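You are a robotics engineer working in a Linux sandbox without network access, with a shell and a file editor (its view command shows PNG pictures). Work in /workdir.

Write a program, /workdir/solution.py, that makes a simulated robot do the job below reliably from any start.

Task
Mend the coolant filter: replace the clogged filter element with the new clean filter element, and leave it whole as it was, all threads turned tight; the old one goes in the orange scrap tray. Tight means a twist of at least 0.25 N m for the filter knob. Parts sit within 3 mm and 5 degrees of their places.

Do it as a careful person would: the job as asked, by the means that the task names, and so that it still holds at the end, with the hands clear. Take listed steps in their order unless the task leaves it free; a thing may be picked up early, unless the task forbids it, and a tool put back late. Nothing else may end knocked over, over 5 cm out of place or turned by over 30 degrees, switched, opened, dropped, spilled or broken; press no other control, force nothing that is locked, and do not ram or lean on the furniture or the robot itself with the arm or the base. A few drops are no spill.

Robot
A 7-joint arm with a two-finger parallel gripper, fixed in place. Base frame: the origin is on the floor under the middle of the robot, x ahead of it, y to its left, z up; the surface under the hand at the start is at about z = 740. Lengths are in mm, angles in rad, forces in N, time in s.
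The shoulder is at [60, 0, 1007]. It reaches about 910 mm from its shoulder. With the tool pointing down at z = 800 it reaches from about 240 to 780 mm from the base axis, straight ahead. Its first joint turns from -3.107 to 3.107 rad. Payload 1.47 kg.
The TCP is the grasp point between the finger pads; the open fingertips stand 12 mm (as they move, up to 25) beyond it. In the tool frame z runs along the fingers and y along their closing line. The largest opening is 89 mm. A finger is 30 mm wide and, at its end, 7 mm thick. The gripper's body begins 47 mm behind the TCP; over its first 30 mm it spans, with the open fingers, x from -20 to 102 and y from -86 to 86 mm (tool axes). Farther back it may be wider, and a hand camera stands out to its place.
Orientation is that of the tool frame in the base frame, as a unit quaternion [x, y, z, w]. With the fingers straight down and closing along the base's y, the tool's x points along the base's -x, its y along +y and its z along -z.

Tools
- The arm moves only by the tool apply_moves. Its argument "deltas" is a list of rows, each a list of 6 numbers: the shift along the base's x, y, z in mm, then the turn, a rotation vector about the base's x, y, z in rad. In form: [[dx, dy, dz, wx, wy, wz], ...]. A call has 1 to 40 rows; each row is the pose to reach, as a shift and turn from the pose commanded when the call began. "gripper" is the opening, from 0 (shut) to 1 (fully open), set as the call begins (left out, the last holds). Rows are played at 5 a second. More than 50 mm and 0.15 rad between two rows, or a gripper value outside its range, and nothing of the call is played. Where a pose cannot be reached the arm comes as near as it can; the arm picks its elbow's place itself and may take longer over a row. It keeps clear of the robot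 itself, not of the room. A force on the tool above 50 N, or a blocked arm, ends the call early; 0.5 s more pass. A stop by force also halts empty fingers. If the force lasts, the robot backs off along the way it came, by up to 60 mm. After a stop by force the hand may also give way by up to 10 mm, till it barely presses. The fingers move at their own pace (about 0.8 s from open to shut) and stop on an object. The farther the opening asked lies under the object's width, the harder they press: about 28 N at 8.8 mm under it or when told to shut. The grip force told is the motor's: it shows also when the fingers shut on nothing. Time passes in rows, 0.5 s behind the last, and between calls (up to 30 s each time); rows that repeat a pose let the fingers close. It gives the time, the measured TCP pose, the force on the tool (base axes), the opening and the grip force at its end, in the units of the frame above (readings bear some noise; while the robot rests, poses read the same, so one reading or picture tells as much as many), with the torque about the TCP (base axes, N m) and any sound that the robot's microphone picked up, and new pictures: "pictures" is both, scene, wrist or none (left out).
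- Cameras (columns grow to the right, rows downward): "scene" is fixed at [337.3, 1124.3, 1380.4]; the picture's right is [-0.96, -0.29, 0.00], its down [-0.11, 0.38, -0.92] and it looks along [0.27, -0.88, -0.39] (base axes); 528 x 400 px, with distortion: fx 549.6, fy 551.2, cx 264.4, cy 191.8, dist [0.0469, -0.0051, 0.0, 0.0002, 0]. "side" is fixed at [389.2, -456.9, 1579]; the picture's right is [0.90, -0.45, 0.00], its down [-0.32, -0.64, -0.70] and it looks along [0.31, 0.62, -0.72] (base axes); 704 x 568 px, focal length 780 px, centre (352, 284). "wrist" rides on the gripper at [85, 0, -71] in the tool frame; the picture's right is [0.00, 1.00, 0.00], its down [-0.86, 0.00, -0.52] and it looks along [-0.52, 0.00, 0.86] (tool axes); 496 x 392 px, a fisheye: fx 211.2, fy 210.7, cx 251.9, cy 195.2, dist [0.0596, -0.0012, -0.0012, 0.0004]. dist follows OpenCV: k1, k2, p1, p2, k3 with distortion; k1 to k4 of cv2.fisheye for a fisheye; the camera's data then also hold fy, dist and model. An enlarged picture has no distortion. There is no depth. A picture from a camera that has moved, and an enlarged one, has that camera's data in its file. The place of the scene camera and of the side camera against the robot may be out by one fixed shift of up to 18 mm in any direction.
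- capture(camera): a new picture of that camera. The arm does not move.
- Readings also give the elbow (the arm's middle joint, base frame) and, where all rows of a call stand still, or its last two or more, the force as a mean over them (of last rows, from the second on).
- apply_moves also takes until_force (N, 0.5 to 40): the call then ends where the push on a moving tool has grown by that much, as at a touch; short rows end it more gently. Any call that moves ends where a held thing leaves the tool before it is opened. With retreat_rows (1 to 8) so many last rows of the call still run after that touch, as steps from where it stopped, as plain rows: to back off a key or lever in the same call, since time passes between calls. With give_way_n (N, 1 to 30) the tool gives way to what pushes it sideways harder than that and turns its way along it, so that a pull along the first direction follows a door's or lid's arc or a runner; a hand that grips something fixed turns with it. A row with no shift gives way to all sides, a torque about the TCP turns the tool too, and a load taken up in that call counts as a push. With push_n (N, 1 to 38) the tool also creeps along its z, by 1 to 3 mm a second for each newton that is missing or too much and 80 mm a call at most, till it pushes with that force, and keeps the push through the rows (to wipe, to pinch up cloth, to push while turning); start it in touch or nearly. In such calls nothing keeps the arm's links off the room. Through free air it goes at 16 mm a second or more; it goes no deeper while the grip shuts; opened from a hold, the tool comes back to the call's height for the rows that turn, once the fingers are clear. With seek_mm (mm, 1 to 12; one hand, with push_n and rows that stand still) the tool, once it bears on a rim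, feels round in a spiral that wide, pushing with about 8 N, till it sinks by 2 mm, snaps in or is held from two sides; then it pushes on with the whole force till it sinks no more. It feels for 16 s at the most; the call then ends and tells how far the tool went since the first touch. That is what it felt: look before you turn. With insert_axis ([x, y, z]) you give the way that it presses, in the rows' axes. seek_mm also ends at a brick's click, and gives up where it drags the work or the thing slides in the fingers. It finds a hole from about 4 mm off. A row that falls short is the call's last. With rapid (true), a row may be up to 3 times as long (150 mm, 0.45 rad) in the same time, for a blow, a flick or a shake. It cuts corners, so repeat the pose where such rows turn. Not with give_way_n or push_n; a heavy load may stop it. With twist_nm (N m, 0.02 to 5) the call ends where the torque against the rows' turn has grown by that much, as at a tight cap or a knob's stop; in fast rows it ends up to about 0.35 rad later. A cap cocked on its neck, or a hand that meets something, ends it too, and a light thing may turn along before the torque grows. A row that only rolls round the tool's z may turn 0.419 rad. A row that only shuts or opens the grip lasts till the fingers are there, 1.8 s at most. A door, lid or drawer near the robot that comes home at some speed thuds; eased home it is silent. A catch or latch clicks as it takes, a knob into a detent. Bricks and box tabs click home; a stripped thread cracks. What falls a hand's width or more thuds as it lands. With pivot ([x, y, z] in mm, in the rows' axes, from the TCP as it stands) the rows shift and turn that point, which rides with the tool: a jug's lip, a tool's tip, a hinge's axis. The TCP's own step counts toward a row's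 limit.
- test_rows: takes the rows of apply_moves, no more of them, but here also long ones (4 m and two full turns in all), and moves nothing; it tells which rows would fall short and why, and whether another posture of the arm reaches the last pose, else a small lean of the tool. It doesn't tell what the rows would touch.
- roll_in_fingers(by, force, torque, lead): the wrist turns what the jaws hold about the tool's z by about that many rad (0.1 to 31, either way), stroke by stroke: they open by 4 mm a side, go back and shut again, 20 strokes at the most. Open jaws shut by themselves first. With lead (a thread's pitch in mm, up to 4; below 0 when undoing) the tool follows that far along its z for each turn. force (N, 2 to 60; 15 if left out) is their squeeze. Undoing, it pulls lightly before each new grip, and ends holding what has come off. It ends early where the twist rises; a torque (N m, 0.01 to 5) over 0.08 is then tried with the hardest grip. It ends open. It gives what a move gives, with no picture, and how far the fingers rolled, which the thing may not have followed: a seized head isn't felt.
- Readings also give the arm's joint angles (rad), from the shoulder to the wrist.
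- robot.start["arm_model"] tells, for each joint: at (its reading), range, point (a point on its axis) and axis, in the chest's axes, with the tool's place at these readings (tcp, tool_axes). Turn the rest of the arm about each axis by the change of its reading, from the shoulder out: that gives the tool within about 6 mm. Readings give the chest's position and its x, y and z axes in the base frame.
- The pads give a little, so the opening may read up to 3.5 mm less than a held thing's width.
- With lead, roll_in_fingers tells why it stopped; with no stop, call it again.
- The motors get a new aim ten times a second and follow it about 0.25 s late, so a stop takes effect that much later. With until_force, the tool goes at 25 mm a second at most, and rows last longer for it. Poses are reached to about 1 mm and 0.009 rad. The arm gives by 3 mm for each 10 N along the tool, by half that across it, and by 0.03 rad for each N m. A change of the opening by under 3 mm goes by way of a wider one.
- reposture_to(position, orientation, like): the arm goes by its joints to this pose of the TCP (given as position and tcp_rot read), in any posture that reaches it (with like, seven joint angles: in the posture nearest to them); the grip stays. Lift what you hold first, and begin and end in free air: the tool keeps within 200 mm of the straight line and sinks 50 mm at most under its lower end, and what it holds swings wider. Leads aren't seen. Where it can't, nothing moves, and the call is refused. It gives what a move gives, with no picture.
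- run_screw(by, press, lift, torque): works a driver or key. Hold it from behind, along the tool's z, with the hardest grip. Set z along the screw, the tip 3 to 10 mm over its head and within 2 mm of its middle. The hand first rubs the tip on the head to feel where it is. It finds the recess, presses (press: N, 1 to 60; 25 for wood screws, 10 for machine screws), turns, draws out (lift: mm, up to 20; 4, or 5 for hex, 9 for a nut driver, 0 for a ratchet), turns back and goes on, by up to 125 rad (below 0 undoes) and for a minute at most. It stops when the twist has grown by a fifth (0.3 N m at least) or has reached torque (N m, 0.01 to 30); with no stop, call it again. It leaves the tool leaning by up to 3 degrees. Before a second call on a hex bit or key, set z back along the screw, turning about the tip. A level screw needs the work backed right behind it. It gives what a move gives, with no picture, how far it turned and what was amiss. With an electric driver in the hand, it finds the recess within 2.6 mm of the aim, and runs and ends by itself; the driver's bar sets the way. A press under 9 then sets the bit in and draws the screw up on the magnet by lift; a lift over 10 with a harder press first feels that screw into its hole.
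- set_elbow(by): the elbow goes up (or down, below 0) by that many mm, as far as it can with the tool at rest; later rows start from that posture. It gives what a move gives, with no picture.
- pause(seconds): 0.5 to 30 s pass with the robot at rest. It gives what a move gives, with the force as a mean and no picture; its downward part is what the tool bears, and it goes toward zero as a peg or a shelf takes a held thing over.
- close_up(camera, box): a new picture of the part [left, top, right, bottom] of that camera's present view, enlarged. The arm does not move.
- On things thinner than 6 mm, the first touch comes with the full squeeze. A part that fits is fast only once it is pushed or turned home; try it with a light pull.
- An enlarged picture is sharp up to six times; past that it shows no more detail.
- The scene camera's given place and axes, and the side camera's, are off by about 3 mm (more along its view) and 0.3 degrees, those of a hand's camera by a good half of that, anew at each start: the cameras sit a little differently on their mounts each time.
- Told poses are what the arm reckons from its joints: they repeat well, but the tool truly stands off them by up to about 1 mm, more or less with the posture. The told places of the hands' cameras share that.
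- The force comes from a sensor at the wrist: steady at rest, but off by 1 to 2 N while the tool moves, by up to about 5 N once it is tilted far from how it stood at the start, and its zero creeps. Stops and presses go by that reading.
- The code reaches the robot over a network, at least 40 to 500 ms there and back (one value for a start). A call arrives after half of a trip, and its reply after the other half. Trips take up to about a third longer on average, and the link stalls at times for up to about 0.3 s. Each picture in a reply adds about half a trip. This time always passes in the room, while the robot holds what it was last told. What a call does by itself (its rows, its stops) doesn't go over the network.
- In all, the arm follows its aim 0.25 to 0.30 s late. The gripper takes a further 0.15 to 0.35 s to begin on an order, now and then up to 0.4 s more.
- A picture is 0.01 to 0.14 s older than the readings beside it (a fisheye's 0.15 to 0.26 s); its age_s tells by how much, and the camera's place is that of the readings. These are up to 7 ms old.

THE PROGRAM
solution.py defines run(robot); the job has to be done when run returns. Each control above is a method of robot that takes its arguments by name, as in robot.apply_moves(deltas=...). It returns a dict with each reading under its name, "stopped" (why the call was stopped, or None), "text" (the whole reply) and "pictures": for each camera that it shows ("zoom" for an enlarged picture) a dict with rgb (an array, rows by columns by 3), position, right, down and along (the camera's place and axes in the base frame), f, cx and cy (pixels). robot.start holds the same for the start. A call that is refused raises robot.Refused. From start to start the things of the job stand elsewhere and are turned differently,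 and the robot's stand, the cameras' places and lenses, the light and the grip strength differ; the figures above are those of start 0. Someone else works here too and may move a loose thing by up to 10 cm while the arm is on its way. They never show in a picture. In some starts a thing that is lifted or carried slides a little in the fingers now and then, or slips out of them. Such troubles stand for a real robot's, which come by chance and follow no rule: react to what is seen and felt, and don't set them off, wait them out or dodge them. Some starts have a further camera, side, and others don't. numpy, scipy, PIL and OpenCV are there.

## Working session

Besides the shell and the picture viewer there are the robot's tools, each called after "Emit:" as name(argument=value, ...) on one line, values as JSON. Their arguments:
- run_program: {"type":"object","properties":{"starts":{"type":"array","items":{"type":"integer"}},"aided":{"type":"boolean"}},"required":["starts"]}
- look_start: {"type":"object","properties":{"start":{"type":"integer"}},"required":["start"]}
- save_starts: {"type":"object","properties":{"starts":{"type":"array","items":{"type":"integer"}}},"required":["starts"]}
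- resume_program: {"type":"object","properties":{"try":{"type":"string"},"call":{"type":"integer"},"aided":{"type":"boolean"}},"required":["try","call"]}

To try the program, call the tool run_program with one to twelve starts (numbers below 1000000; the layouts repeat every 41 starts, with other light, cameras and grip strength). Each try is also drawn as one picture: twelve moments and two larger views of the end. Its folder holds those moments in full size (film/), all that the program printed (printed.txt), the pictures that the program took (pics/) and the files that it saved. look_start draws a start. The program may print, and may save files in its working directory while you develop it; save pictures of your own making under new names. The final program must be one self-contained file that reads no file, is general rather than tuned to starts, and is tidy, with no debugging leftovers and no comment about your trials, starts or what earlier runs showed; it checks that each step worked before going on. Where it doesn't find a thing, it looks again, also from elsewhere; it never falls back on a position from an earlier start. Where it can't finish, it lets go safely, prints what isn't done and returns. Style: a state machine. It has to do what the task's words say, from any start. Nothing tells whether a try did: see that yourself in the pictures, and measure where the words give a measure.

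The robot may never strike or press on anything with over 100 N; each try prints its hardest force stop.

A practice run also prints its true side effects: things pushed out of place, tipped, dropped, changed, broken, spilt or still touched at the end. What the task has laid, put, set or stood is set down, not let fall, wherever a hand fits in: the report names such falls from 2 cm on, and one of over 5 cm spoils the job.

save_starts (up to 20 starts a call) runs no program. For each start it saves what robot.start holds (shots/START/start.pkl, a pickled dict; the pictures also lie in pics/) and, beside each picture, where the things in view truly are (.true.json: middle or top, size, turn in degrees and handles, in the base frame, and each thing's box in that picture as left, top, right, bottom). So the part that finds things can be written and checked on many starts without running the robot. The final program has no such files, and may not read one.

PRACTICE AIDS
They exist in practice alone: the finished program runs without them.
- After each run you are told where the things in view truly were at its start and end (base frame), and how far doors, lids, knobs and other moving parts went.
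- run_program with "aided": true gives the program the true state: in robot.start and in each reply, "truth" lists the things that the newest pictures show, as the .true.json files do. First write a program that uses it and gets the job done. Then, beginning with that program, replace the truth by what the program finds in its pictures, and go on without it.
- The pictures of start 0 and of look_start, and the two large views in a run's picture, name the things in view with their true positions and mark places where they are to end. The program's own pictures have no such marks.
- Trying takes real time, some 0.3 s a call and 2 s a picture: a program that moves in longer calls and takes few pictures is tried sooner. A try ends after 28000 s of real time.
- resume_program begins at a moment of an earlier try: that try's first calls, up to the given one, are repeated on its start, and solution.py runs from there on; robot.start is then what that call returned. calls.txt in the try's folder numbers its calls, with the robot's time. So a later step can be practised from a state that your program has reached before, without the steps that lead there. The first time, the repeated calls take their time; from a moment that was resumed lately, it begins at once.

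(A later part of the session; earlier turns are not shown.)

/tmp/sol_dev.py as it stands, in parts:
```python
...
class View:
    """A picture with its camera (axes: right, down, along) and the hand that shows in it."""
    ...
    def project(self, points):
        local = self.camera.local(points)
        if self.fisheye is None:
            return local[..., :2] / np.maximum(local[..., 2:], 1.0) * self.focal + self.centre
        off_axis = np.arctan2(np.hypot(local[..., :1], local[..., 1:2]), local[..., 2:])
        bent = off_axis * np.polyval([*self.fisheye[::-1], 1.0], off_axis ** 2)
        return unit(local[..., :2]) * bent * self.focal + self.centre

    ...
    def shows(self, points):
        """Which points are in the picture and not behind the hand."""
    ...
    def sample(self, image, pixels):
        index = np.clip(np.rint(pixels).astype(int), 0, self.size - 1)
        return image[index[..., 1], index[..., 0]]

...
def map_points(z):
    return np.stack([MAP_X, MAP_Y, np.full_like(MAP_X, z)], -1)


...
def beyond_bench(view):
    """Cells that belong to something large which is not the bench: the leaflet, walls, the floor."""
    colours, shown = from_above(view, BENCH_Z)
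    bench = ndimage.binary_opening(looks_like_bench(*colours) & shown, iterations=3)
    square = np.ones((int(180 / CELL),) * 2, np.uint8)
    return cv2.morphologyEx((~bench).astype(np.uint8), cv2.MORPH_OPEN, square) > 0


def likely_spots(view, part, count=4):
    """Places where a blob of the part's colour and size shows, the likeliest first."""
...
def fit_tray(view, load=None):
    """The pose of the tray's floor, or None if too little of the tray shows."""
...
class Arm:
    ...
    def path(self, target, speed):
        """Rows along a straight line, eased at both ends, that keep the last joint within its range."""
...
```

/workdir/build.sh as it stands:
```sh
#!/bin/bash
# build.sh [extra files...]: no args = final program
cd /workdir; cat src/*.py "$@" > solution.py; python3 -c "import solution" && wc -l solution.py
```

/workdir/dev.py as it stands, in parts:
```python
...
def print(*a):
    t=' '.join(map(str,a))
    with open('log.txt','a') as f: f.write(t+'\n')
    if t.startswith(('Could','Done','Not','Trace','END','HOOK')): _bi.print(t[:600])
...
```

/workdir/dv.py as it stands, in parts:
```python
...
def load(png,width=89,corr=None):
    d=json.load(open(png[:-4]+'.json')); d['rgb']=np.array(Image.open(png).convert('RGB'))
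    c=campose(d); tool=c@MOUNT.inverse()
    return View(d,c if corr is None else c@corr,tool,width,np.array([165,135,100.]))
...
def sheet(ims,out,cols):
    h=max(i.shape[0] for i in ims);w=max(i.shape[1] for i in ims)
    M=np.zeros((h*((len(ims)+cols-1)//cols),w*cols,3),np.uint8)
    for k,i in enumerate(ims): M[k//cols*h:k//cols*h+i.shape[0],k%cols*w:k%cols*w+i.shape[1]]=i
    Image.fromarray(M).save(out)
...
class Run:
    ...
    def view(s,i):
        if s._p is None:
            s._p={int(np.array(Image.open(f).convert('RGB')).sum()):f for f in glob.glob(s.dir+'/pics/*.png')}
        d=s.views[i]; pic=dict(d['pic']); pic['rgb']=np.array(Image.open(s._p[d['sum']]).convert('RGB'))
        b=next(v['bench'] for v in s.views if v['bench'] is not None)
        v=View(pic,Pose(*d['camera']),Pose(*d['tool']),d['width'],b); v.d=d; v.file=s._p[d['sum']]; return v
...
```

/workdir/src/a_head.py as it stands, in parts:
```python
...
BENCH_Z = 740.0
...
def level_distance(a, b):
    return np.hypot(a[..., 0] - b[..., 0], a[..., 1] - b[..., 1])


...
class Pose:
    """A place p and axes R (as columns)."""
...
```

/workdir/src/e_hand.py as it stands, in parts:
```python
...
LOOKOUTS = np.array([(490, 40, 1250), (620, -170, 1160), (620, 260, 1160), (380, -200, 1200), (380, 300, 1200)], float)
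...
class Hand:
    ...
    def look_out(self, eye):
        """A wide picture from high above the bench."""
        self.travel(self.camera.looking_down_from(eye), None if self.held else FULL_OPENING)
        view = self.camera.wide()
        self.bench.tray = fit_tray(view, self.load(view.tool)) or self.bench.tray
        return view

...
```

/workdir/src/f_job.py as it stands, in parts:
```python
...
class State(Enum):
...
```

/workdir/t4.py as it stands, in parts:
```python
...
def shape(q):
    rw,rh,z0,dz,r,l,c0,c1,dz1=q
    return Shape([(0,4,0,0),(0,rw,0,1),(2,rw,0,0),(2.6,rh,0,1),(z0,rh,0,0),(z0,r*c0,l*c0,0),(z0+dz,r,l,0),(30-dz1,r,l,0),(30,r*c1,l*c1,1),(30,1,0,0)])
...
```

View /workdir/v/a.png

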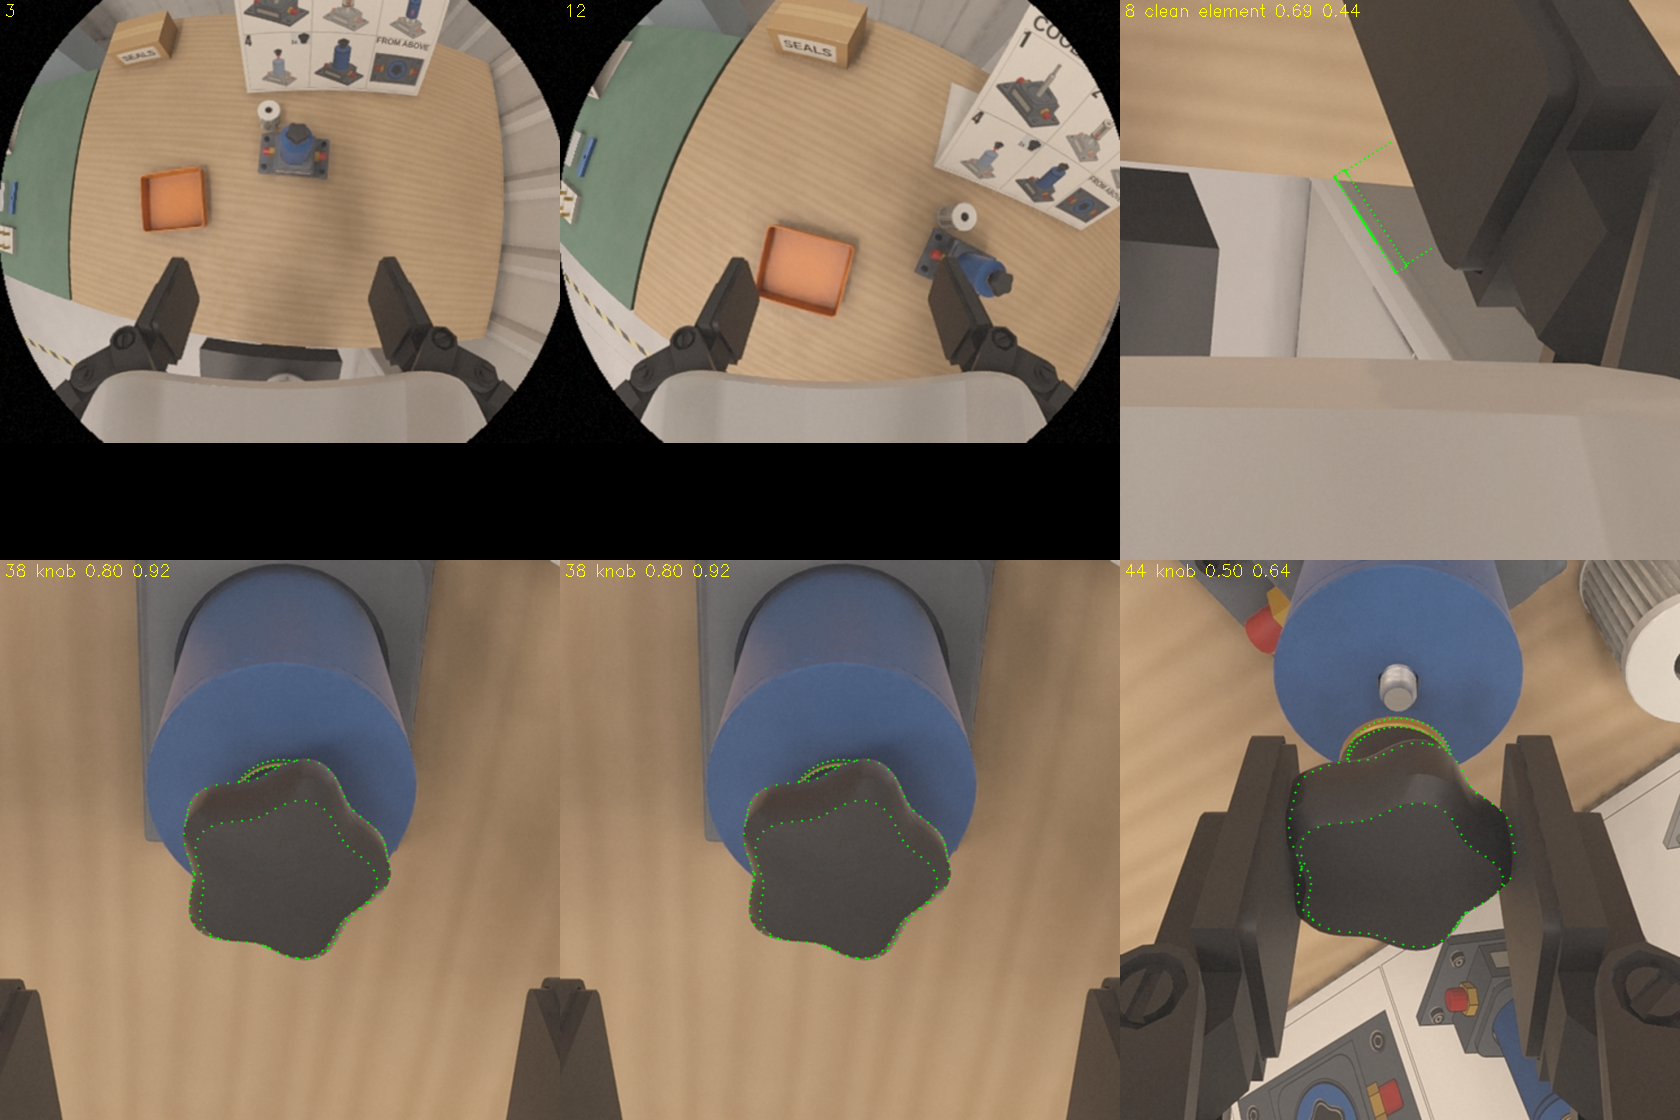

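```bash
cd /workdir && cat > h_look.py <<'EOF'

def _hook(job,spy):
    def survey():
        for eye in LOOKOUTS[:4]: job.hand.look_out(eye)
        return State.DONE
    job.survey=survey
EOF
./build.sh dev.py h_look.py
```

```text
1498 solution.py
```

Emit:
run_program(starts=[14,15,17,18,19,44,85,57,45,53,92,126], aided=true)

```text
start 14: the program ran to its end; ended at 18 s after 9 calls; force stops 0; side effects: none; picture: runs/012_start14/film.png
truly, at the start (base frame, mm): clean filter element middle [646.0, -67.0, 775.0], turned -127.0 degrees; filter bowl middle [680.0, 80.0, 817.0], turned -90.0 degrees; filter knob middle [679.0, 80.0, 873.0], turned -90.0 degrees; orange scrap tray top [621.0, 339.0, 744.0], turned -95.0 degrees
truly, at the end (base frame, mm): clean filter element middle [646.0, -67.0, 775.0], turned -127.0 degrees; filter bowl middle [680.0, 80.0, 817.0], turned -90.0 degrees; filter knob middle [679.0, 80.0, 873.0], turned -90.0 degrees; orange scrap tray top [621.0, 339.0, 744.0], turned -95.0 degrees
END SURVEY {}

start 15: the program ran to its end; ended at 18 s after 9 calls; force stops 0; side effects: none; picture: runs/012_start15/film.png
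truly, at the start (base frame, mm): clean filter element middle [566.0, -49.0, 775.0], turned 84.0 degrees; filter bowl middle [630.0, 130.0, 817.0], turned -90.0 degrees; filter knob middle [629.0, 130.0, 873.0], turned -90.0 degrees; orange scrap tray top [456.0, 244.0, 744.0], turned -102.0 degrees
truly, at the end (base frame, mm): clean filter element middle [566.0, -49.0, 775.0], turned 84.0 degrees; filter bowl middle [630.0, 130.0, 817.0], turned -90.0 degrees; filter knob middle [629.0, 130.0, 873.0], turned -90.0 degrees; orange scrap tray top [456.0, 244.0, 744.0], turned -102.0 degrees
END SURVEY {}

start 17: the program ran to its end; ended at 19 s after 9 calls; force stops 0; side effects: none; picture: runs/012_start17/film.png
truly, at the start (base frame, mm): clean filter element middle [557.0, 164.0, 775.0], turned 71.0 degrees; filter bowl middle [680.0, 80.0, 817.0], turned -90.0 degrees; filter knob middle [679.0, 80.0, 873.0], turned -90.0 degrees; orange scrap tray top [666.0, 289.0, 744.0], turned -91.0 degrees
truly, at the end (base frame, mm): clean filter element middle [557.0, 164.0, 775.0], turned 71.0 degrees; filter bowl middle [680.0, 80.0, 817.0], turned -90.0 degrees; filter knob middle [679.0, 80.0, 873.0], turned -90.0 degrees; orange scrap tray top [666.0, 289.0, 744.0], turned -91.0 degrees
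END SURVEY {}

start 18: the program ran to its end; ended at 19 s after 9 calls; force stops 0; side effects: none; picture: runs/012_start18/film.png
truly, at the start (base frame, mm): clean filter element middle [485.0, -239.0, 775.0], turned 54.0 degrees; filter bowl middle [630.0, -20.0, 817.0], turned -90.0 degrees; filter knob middle [629.0, -20.0, 873.0], turned -90.0 degrees; orange scrap tray top [498.0, 225.0, 744.0], turned -107.0 degrees; scrap tray middle [498.0, 225.0, 757.0], turned -107.0 degrees
truly, at the end (base frame, mm): clean filter element middle [485.0, -239.0, 775.0], turned 54.0 degrees; filter bowl middle [630.0, -20.0, 817.0], turned -90.0 degrees; filter knob middle [629.0, -20.0, 873.0], turned -90.0 degrees; orange scrap tray top [498.0, 225.0, 744.0], turned -107.0 degrees
END SURVEY {}

start 19: the program ran to its end; ended at 20 s after 9 calls; force stops 0; side effects: none; picture: runs/012_start19/film.png
truly, at the start (base frame, mm): clean filter element middle [680.0, -100.0, 775.0], turned 162.0 degrees; filter bowl middle [730.0, 80.0, 817.0], turned -90.0 degrees; filter knob middle [729.0, 80.0, 873.0], turned -90.0 degrees; orange scrap tray top [612.0, 258.0, 744.0], turned -69.0 degrees; scrap tray middle [612.0, 258.0, 757.0], turned -69.0 degrees
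truly, at the end (base frame, mm): clean filter element middle [680.0, -100.0, 775.0], turned 162.0 degrees; filter bowl middle [730.0, 80.0, 817.0], turned -90.0 degrees; filter knob middle [729.0, 80.0, 873.0], turned -90.0 degrees; orange scrap tray top [612.0, 258.0, 744.0], turned -69.0 degrees
END SURVEY {}

start 44: the program ran to its end; ended at 18 s after 9 calls; force stops 0; side effects: none; picture: runs/012_start44/film.png
truly, at the start (base frame, mm): clean filter element middle [703.0, 88.0, 775.0], turned 47.0 degrees; filter bowl middle [630.0, 30.0, 817.0], turned -90.0 degrees; filter knob middle [629.0, 30.0, 873.0], turned -90.0 degrees; orange scrap tray top [511.0, 286.0, 744.0], turned -80.0 degrees; scrap tray middle [511.0, 286.0, 757.0], turned -80.0 degrees
truly, at the end (base frame, mm): clean filter element middle [703.0, 88.0, 775.0], turned 47.0 degrees; filter bowl middle [630.0, 30.0, 817.0], turned -90.0 degrees; filter knob middle [629.0, 30.0, 873.0], turned -90.0 degrees; orange scrap tray top [511.0, 286.0, 744.0], turned -80.0 degrees
END SURVEY {}

start 85: the program ran to its end; ended at 18 s after 9 calls; force stops 0; side effects: none; picture: runs/012_start85/film.png
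truly, at the start (base frame, mm): clean filter element middle [703.0, 88.0, 775.0], turned 47.0 degrees; filter bowl middle [630.0, 30.0, 817.0], turned -90.0 degrees; filter knob middle [629.0, 30.0, 873.0], turned -90.0 degrees; orange scrap tray top [511.0, 286.0, 744.0], turned -80.0 degrees; scrap tray middle [511.0, 286.0, 757.0], turned -80.0 degrees
truly, at the end (base frame, mm): clean filter element middle [703.0, 88.0, 775.0], turned 47.0 degrees; filter bowl middle [630.0, 30.0, 817.0], turned -90.0 degrees; filter knob middle [629.0, 30.0, 873.0], turned -90.0 degrees; orange scrap tray top [511.0, 286.0, 744.0], turned -80.0 degrees
END SURVEY {}

start 57: the program ran to its end; ended at 20 s after 9 calls; force stops 0; side effects: none; picture: runs/012_start57/film.png
truly, at the start (base frame, mm): clean filter element middle [814.0, -49.0, 775.0], turned -139.0 degrees; filter bowl middle [680.0, -20.0, 817.0], turned -90.0 degrees; filter knob middle [679.0, -20.0, 873.0], turned -90.0 degrees; orange scrap tray top [556.0, 201.0, 744.0], turned -128.0 degrees; scrap tray middle [556.0, 201.0, 757.0], turned -128.0 degrees
truly, at the end (base frame, mm): clean filter element middle [814.0, -49.0, 775.0], turned -139.0 degrees; filter bowl middle [680.0, -20.0, 817.0], turned -90.0 degrees; filter knob middle [679.0, -20.0, 873.0], turned -90.0 degrees; orange scrap tray top [556.0, 201.0, 744.0], turned -128.0 degrees
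END SURVEY {}

start 45: the program ran to its end; ended at 19 s after 9 calls; force stops 0; side effects: none; picture: runs/012_start45/film.png
truly, at the start (base frame, mm): clean filter element middle [750.0, -208.0, 775.0], turned 173.0 degrees; filter bowl middle [730.0, 30.0, 817.0], turned -90.0 degrees; filter knob middle [729.0, 30.0, 873.0], turned -90.0 degrees; orange scrap tray top [595.0, 271.0, 744.0], turned -126.0 degrees; scrap tray middle [595.0, 271.0, 757.0], turned -126.0 degrees
truly, at the end (base frame, mm): clean filter element middle [750.0, -208.0, 775.0], turned 173.0 degrees; filter bowl middle [730.0, 30.0, 817.0], turned -90.0 degrees; filter knob middle [729.0, 30.0, 873.0], turned -90.0 degrees; orange scrap tray top [595.0, 271.0, 744.0], turned -126.0 degrees
END SURVEY {}

start 53: the program ran to its end; ended at 19 s after 9 calls; force stops 0; side effects: none; picture: runs/012_start53/film.png
truly, at the start (base frame, mm): clean filter element middle [607.0, 30.0, 775.0], turned -4.0 degrees; filter bowl middle [730.0, 30.0, 817.0], turned -90.0 degrees; filter knob middle [729.0, 30.0, 873.0], turned -90.0 degrees; orange scrap tray top [626.0, 197.0, 744.0], turned -122.0 degrees; scrap tray middle [626.0, 197.0, 757.0], turned -122.0 degrees
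truly, at the end (base frame, mm): clean filter element middle [607.0, 30.0, 775.0], turned -4.0 degrees; filter bowl middle [730.0, 30.0, 817.0], turned -90.0 degrees; filter knob middle [729.0, 30.0, 873.0], turned -90.0 degrees; orange scrap tray top [626.0, 197.0, 744.0], turned -122.0 degrees
END SURVEY {}

start 92: the program ran to its end; ended at 20 s after 9 calls; force stops 0; side effects: none; picture: runs/012_start92/film.png
truly, at the start (base frame, mm): clean filter element middle [583.0, -34.0, 775.0], turned -152.0 degrees; filter bowl middle [630.0, 130.0, 817.0], turned -90.0 degrees; filter knob middle [629.0, 130.0, 873.0], turned -90.0 degrees; orange scrap tray top [487.0, 233.0, 744.0], turned -125.0 degrees
truly, at the end (base frame, mm): clean filter element middle [583.0, -34.0, 775.0], turned -152.0 degrees; filter bowl middle [630.0, 130.0, 817.0], turned -90.0 degrees; filter knob middle [629.0, 130.0, 873.0], turned -90.0 degrees; orange scrap tray top [487.0, 233.0, 744.0], turned -125.0 degrees
END SURVEY {}

start 126: the program ran to its end; ended at 20 s after 9 calls; force stops 0; side effects: none; picture: runs/012_start126/film.png
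truly, at the start (base frame, mm): clean filter element middle [703.0, 88.0, 775.0], turned 47.0 degrees; filter bowl middle [630.0, 30.0, 817.0], turned -90.0 degrees; filter knob middle [629.0, 30.0, 873.0], turned -90.0 degrees; orange scrap tray top [511.0, 286.0, 744.0], turned -80.0 degrees; scrap tray middle [511.0, 286.0, 757.0], turned -80.0 degrees
truly, at the end (base frame, mm): clean filter element middle [703.0, 88.0, 775.0], turned 47.0 degrees; filter bowl middle [630.0, 30.0, 817.0], turned -90.0 degrees; filter knob middle [629.0, 30.0, 873.0], turned -90.0 degrees; orange scrap tray top [511.0, 286.0, 744.0], turned -80.0 degrees
END SURVEY {}
```

```bash
cd /workdir && cat > wides.py <<'EOF'
from dv import *
def wides(pats=('009*','011*','012*')):
    out=[]
    for pat in pats:
      for d in sorted(glob.glob('runs/'+pat)):
        c=d+'/wides.pkl'
        if not os.path.exists(c):
            r=Run(d[5:]); L=[]
            for i,x in enumerate(r.views):
                if x['pic'].get('model')=='fisheye':
                    v=r.view(i); L.append((v.file,x,v.bench_colour))
            pickle.dump(L,open(c,'wb'))
        for f,x,b in pickle.load(open(c,'rb')):
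            pic=dict(x['pic']); pic['rgb']=np.array(Image.open(f).convert('RGB'))
            v=View(pic,Pose(*x['camera']),Pose(*x['tool']),x['width'],b); v.d=x; v.name=d[5:]+'@%d'%x['call']; v.truth=x['truth']; yield v
EOF
python3 - <<'EOF'
from wides import *
ims=[]
for v in wides():
    if v.d['call']<=3:
        im=v.rgb.astype(np.uint8)[0:300,40:456].copy(); cv2.putText(im,v.name,(4,290),0,0.5,(255,255,0),1); ims.append(im)
        t=v.truth
        def col(p): return np.log((v.sample(cv2.GaussianBlur(v.rgb,(0,0),1),v.project(np.array(p,float)))+4)/(v.bench_colour+4))
        f=lambda c:'w%.2f r%.2f l%.2f'%(c[0]-c[2],c[0]-c[1],c.mean())
        print(v.name,v.bench_colour,'tray',f(col(t['orange scrap tray']['top'])),'| top',f(col(np.add(t['clean filter element']['centre'],[-15,0,35]))))
sheet(ims[:25],'v/a.png',5)
EOF
```

```text
009_start1@3 [167. 140. 108.] tray w0.75 r0.34 l-0.15 | top w-0.38 r-0.17 l0.34
009_start16@3 [171. 131.  95.] tray w0.63 r0.33 l-0.12 | top w-0.40 r-0.18 l0.32
009_start4@3 [142. 112.  83.] tray w0.73 r0.37 l-0.12 | top w-0.40 r-0.17 l0.30
011_start0@3 [138. 116.  88.] tray w0.73 r0.37 l-0.16 | top w-0.37 r-0.15 l0.30
011_start10@3 [168.5 138.  105. ] tray w0.51 r0.27 l-0.02 | top w-0.40 r-0.18 l0.34
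011_start11@3 [146. 119.  89.] tray w0.61 r0.30 l-0.06 | top w-0.40 r-0.18 l0.31
011_start12@3 [151. 125.  93.] tray w0.78 r0.36 l-0.22 | top w-0.38 r-0.16 l0.33
011_start13@3 [147. 118.  89.] tray w0.61 r0.32 l-0.05 | top w-0.39 r-0.17 l0.26
011_start2@3 [158. 131.  99.] tray w0.64 r0.33 l-0.16 | top w-0.36 r-0.15 l0.26
011_start3@3 [149. 111.  77.] tray w0.61 r0.33 l-0.07 | top w-0.43 r-0.19 l0.42
011_start5@3 [145. 123.  95.] tray w0.85 r0.40 l-0.18 | top w-0.39 r-0.16 l0.43
011_start6@3 [133. 108.  84.] tray w0.82 r0.39 l-0.14 | top w-0.37 r-0.17 l0.32
011_start7@3 [160. 127.  97.] tray w1.03 r0.42 l-0.24 | top w-0.38 r-0.16 l0.44
011_start8@3 [150. 124.  90.] tray w0.62 r0.34 l-0.13 | top w-0.40 r-0.16 l0.34
011_start9@3 [119.  93.  70.] tray w0.97 r0.41 l-0.20 | top w-0.41 r-0.19 l0.33
012_start126@3 [124. 108.  83.] tray w0.69 r0.35 l-0.07 | top w-0.41 r-0.19 l0.43
012_start14@3 [171.  144.5 117. ] tray w0.79 r0.33 l-0.16 | top w-0.36 r-0.16 l0.26
012_start15@3 [138. 109.  83.] tray w0.55 r0.30 l0.01 | top w-0.40 r-0.19 l0.32
012_start17@3 [136. 109.  78.] tray w0.84 r0.41 l-0.18 | top w-0.40 r-0.17 l0.43
012_start18@3 [149. 116.  83.] tray w0.58 r0.30 l-0.04 | top w-0.44 r-0.19 l0.42
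012_start19@3 [139. 113.  87.] tray w0.69 r0.37 l-0.16 | top w-0.38 r-0.16 l0.32
012_start44@3 [171. 139. 105.] tray w0.59 r0.31 l-0.05 | top w-0.42 r-0.18 l0.36
012_start45@3 [167. 142. 109.] tray w0.73 r0.32 l-0.18 | top w-0.36 r-0.15 l0.30
012_start53@3 [170. 128.  98.] tray w0.79 r0.40 l-0.16 | top w-0.38 r-0.16 l0.35
012_start57@3 [164. 125.  88.] tray w0.61 r0.33 l-0.08 | top w-0.40 r-0.17 l0.26
012_start85@3 [164. 136. 103.] tray w0.83 r0.36 l-0.11 | top w-0.40 r-0.17 l0.40
012_start92@3 [166. 131. 100.] tray w0.51 r0.27 l0.02 | top w-0.42 r-0.20 l0.39
```

View /workdir/v/a.png

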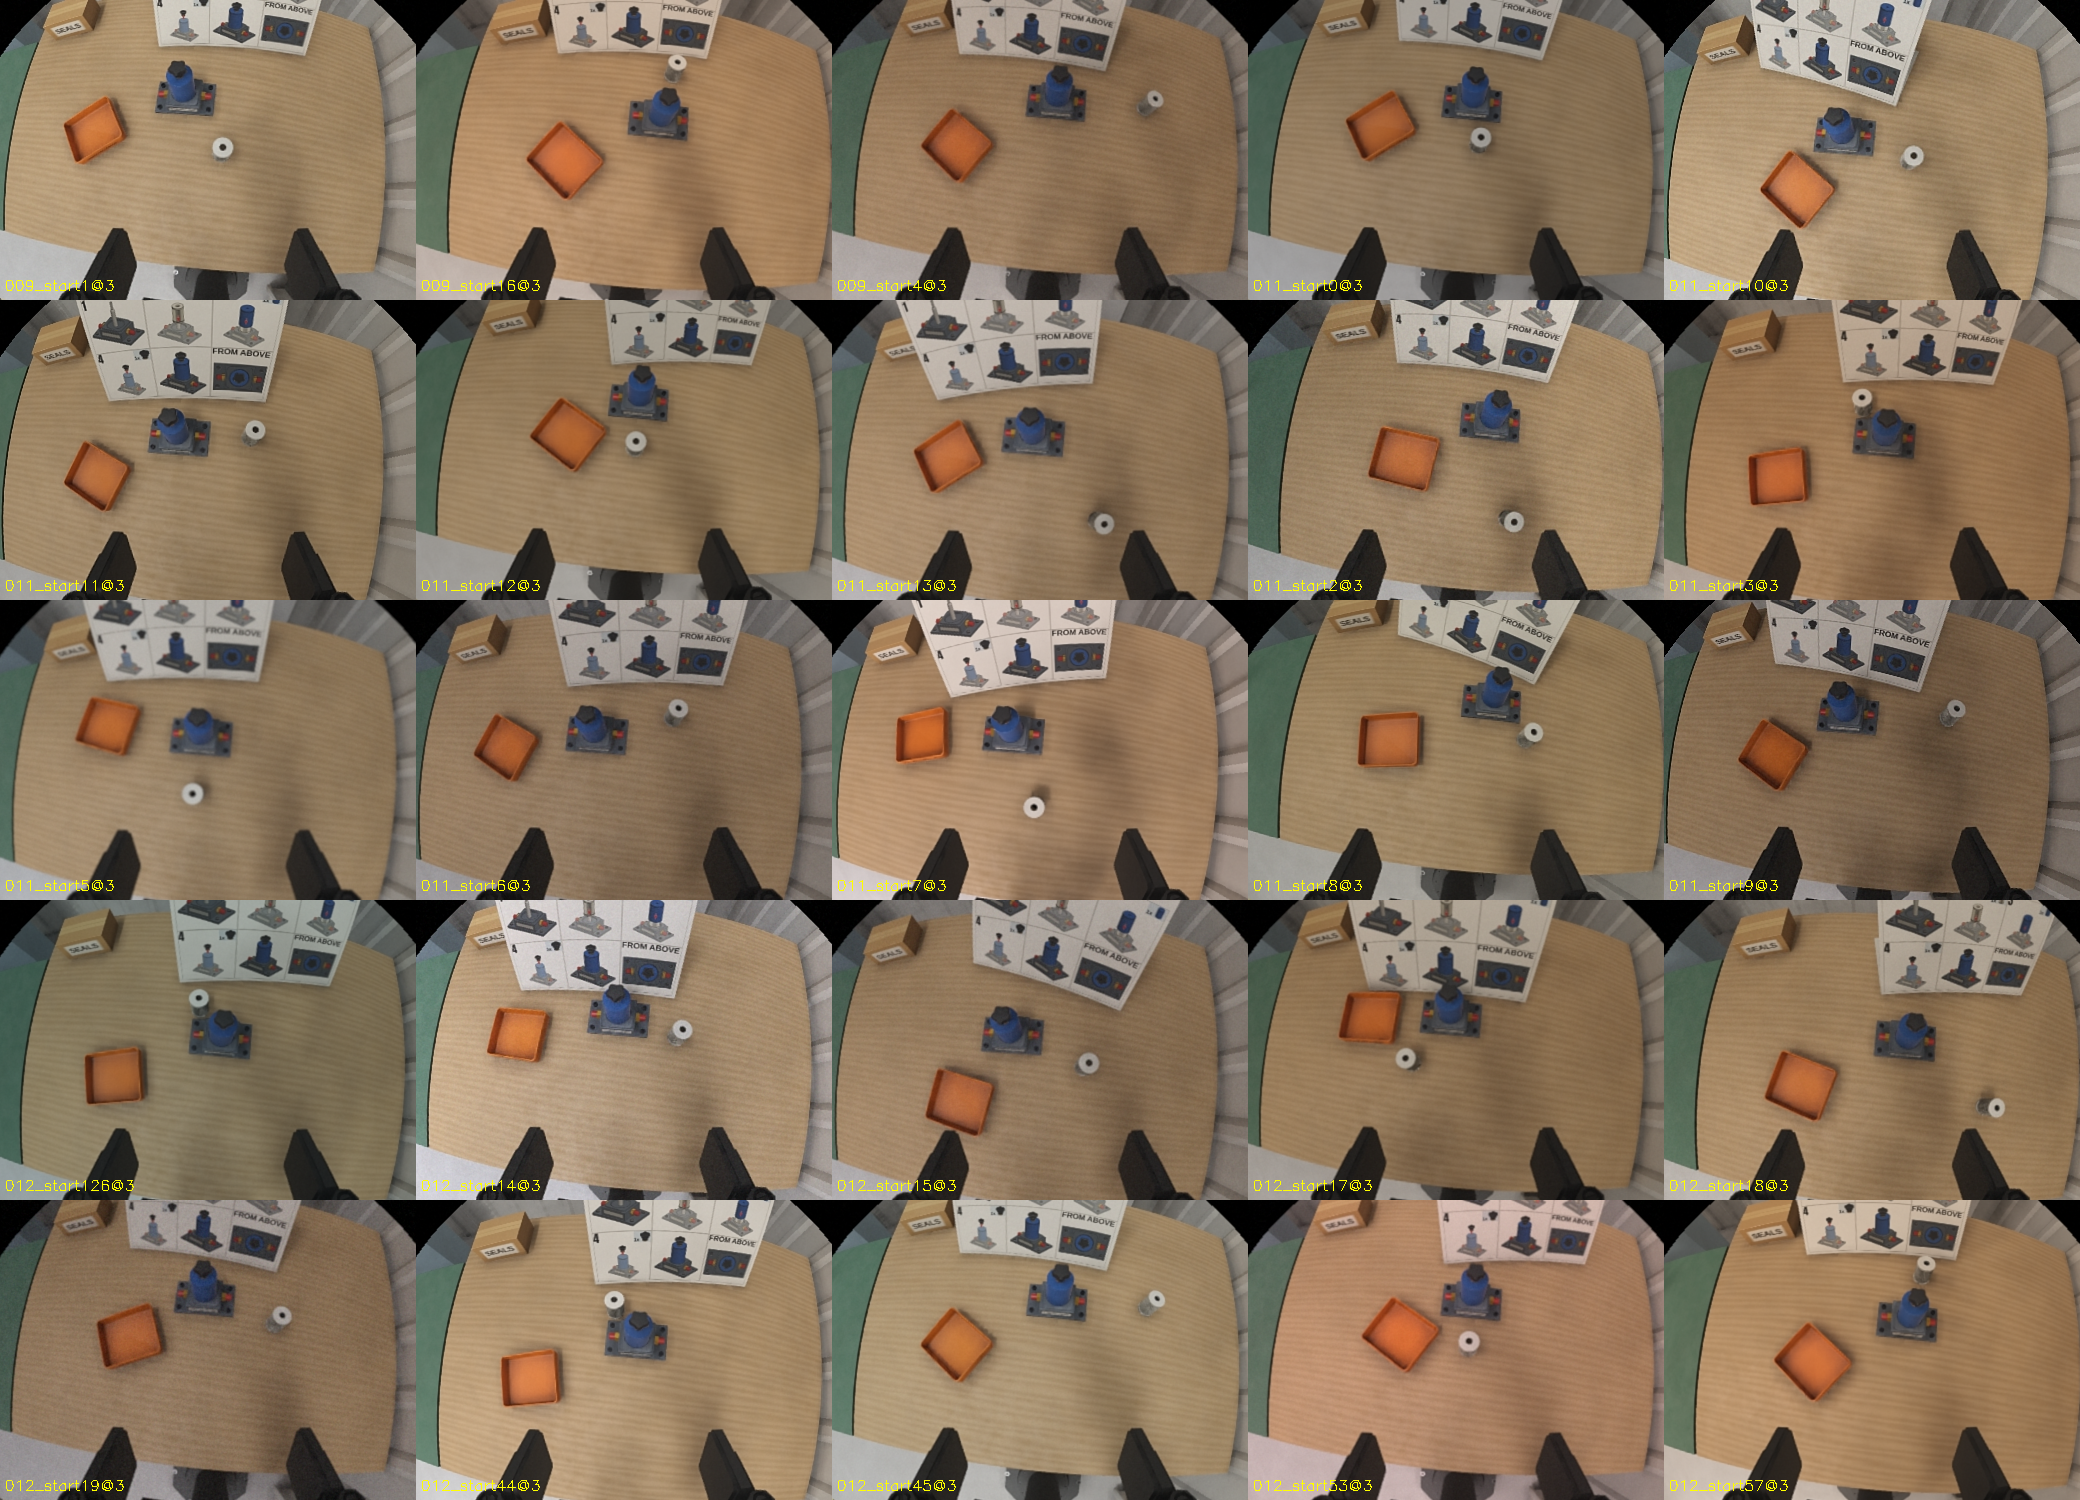

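```bash
cd /workdir && cat > t5.py <<'EOF'
from wides import *
ims=[]
for v in wides():
    if v.tool.p[2]<1000: continue
    t=v.truth; eye=v.camera.p; s=v.name
    for part,n in ((new,'clean filter element'),(whole,'filter bowl')) if v.d['call']<20 else ((old,'clogged filter element'),):
        c=np.array(t[n]['centre']); sp=likely_spots(v,part,30); z=BENCH_Z+part.shape.height/2; c2=eye+(c-eye)*(z-eye[2])/(c[2]-eye[2])
        d=level_distance(sp,c2); k=np.flatnonzero(d<35)
        if not len(k) or k[0]>0 or d[k[0]]>22: s+=f'  {part.name} rank {k[:1]} d={d.min():.0f} vis={v.shows(c)}'
    tr=fit_tray(v); e=None if tr is None else level_distance(tr.p,np.array(t['orange scrap tray']['top']))
    if e is None or e>9: s+=f"  TRAY {e} vis={v.shows(np.array(t['orange scrap tray']['top']))}"
    if s!=v.name: print(s)
    if v.name in ('011_start3@3','012_start57@3','012_start17@3','012_start14@3'):
        im=v.sample(v.rgb,v.project(map_points(740))).astype(np.uint8); b=beyond_bench(v); im[b]=im[b]//2+np.array([100,0,0],np.uint8)
        ims.append(cv2.resize(im[::-1,::-1],None,fx=2,fy=2))
sheet(ims,'v/a.png',2)
EOF
python3 t5.py
```

```text
009_start16@3  clean element rank [3] d=2 vis=True  TRAY None vis=True
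009_start16@10  clean element rank [2] d=4 vis=True  TRAY None vis=True
009_start16@12  clean element rank [2] d=14 vis=True  TRAY None vis=True
009_start16@14  clean element rank [5] d=23 vis=True  TRAY 13.601470508735444 vis=True
009_start16@223  clogged element rank [1] d=21 vis=True  TRAY None vis=True
009_start4@189  TRAY None vis=True
011_start0@3  clean element rank [1] d=2 vis=True
011_start0@205  TRAY None vis=True
011_start10@3  TRAY None vis=True
011_start10@7  clean element rank [1] d=10 vis=True  TRAY None vis=False
011_start10@9  clean element rank [] d=36 vis=False  TRAY None vis=True
011_start10@11  TRAY 18.384776310850235 vis=True
011_start10@213  clogged element rank [1] d=22 vis=True  TRAY None vis=True
011_start11@3  TRAY None vis=True
011_start11@7  TRAY None vis=False
011_start11@9  TRAY None vis=True
011_start11@214  TRAY None vis=True
011_start12@201  TRAY None vis=True
011_start13@209  TRAY None vis=True
011_start2@3  TRAY None vis=True
011_start2@99  clogged element rank [2] d=19 vis=True  TRAY None vis=True
011_start2@215  clogged element rank [2] d=19 vis=True  TRAY None vis=True
011_start3@3  clean element rank [5] d=6 vis=True  TRAY None vis=True
011_start3@10  clean element rank [2] d=25 vis=True  TRAY None vis=False
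011_start3@12  clean element rank [2] d=4 vis=True  TRAY None vis=True
011_start3@14  clean element rank [4] d=29 vis=True  TRAY 18.24828759089466 vis=True
011_start6@221  TRAY None vis=True
011_start7@3  TRAY 10.198039027185569 vis=True
011_start8@3  clean element rank [1] d=6 vis=True  TRAY None vis=True
011_start8@8  clean element rank [1] d=8 vis=True  TRAY 12.041594578792296 vis=True
011_start8@97  clogged element rank [1] d=19 vis=True  TRAY None vis=True
011_start8@209  clogged element rank [1] d=19 vis=True  TRAY None vis=True
012_start126@3  clean element rank [5] d=1 vis=True
012_start126@5  clean element rank [2] d=21 vis=True  TRAY None vis=False
012_start126@7  clean element rank [2] d=12 vis=True  TRAY None vis=True
012_start126@9  clean element rank [4] d=26 vis=True  TRAY 22.20360331117452 vis=True
012_start14@5  TRAY 11.045361017187261 vis=True
012_start14@7  clean element rank [0] d=25 vis=True  TRAY None vis=True
012_start14@9  clean element rank [1] d=16 vis=True  TRAY 15.811388300841896 vis=True
012_start15@3  TRAY None vis=True
012_start15@5  TRAY None vis=False
012_start15@7  clean element rank [] d=157 vis=False  TRAY None vis=True
012_start15@9  TRAY 21.540659228538015 vis=True
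012_start17@5  filter rank [0] d=29 vis=True  TRAY 13.152946437965905 vis=True
012_start17@7  TRAY None vis=True
012_start17@9  clean element rank [0] d=28 vis=True  TRAY 18.027756377319946 vis=True
012_start18@3  TRAY None vis=True
012_start18@5  TRAY None vis=False
012_start18@7  clean element rank [] d=183 vis=False  TRAY None vis=True
012_start18@9  TRAY 18.027756377319946 vis=True
012_start19@5  TRAY 18.439088914585774 vis=True
012_start19@7  clean element rank [0] d=32 vis=True  TRAY None vis=True
012_start19@9  filter rank [0] d=24 vis=True  TRAY 10.770329614269007 vis=True
012_start44@3  clean element rank [4] d=4 vis=True  TRAY None vis=True
012_start44@5  clean element rank [2] d=25 vis=True  TRAY None vis=False
012_start44@7  clean element rank [1] d=8 vis=True  TRAY None vis=True
012_start44@9  clean element rank [3] d=29 vis=True  TRAY 22.20360331117452 vis=True
012_start45@5  TRAY 12.083045973594572 vis=True
012_start45@7  clean element rank [] d=50 vis=True  TRAY None vis=True
012_start45@9  clean element rank [0] d=26 vis=True  TRAY 13.038404810405298 vis=True
012_start53@5  clean element rank [8] d=28 vis=False
012_start53@7  clean element rank [] d=92 vis=False
012_start53@9  clean element rank [0] d=22 vis=True  TRAY 10.816653826391969 vis=True
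012_start57@3  clean element rank [4] d=6 vis=True  TRAY None vis=True
012_start57@5  clean element rank [2] d=4 vis=True  TRAY None vis=True
012_start57@7  clean element rank [2] d=11 vis=True
012_start57@9  clean element rank [5] d=19 vis=True  TRAY 9.848857801796104 vis=True
012_start85@3  clean element rank [4] d=5 vis=True
012_start85@5  clean element rank [2] d=21 vis=True  TRAY None vis=False
012_start85@7  clean element rank [2] d=8 vis=True  TRAY None vis=True
012_start85@9  clean element rank [4] d=24 vis=True  TRAY 26.1725046566048 vis=True
012_start92@3  TRAY None vis=True
012_start92@5  TRAY None vis=False
012_start92@7  clean element rank [] d=36 vis=False  TRAY None vis=True
012_start92@9  TRAY 9.486832980505138 vis=True
```

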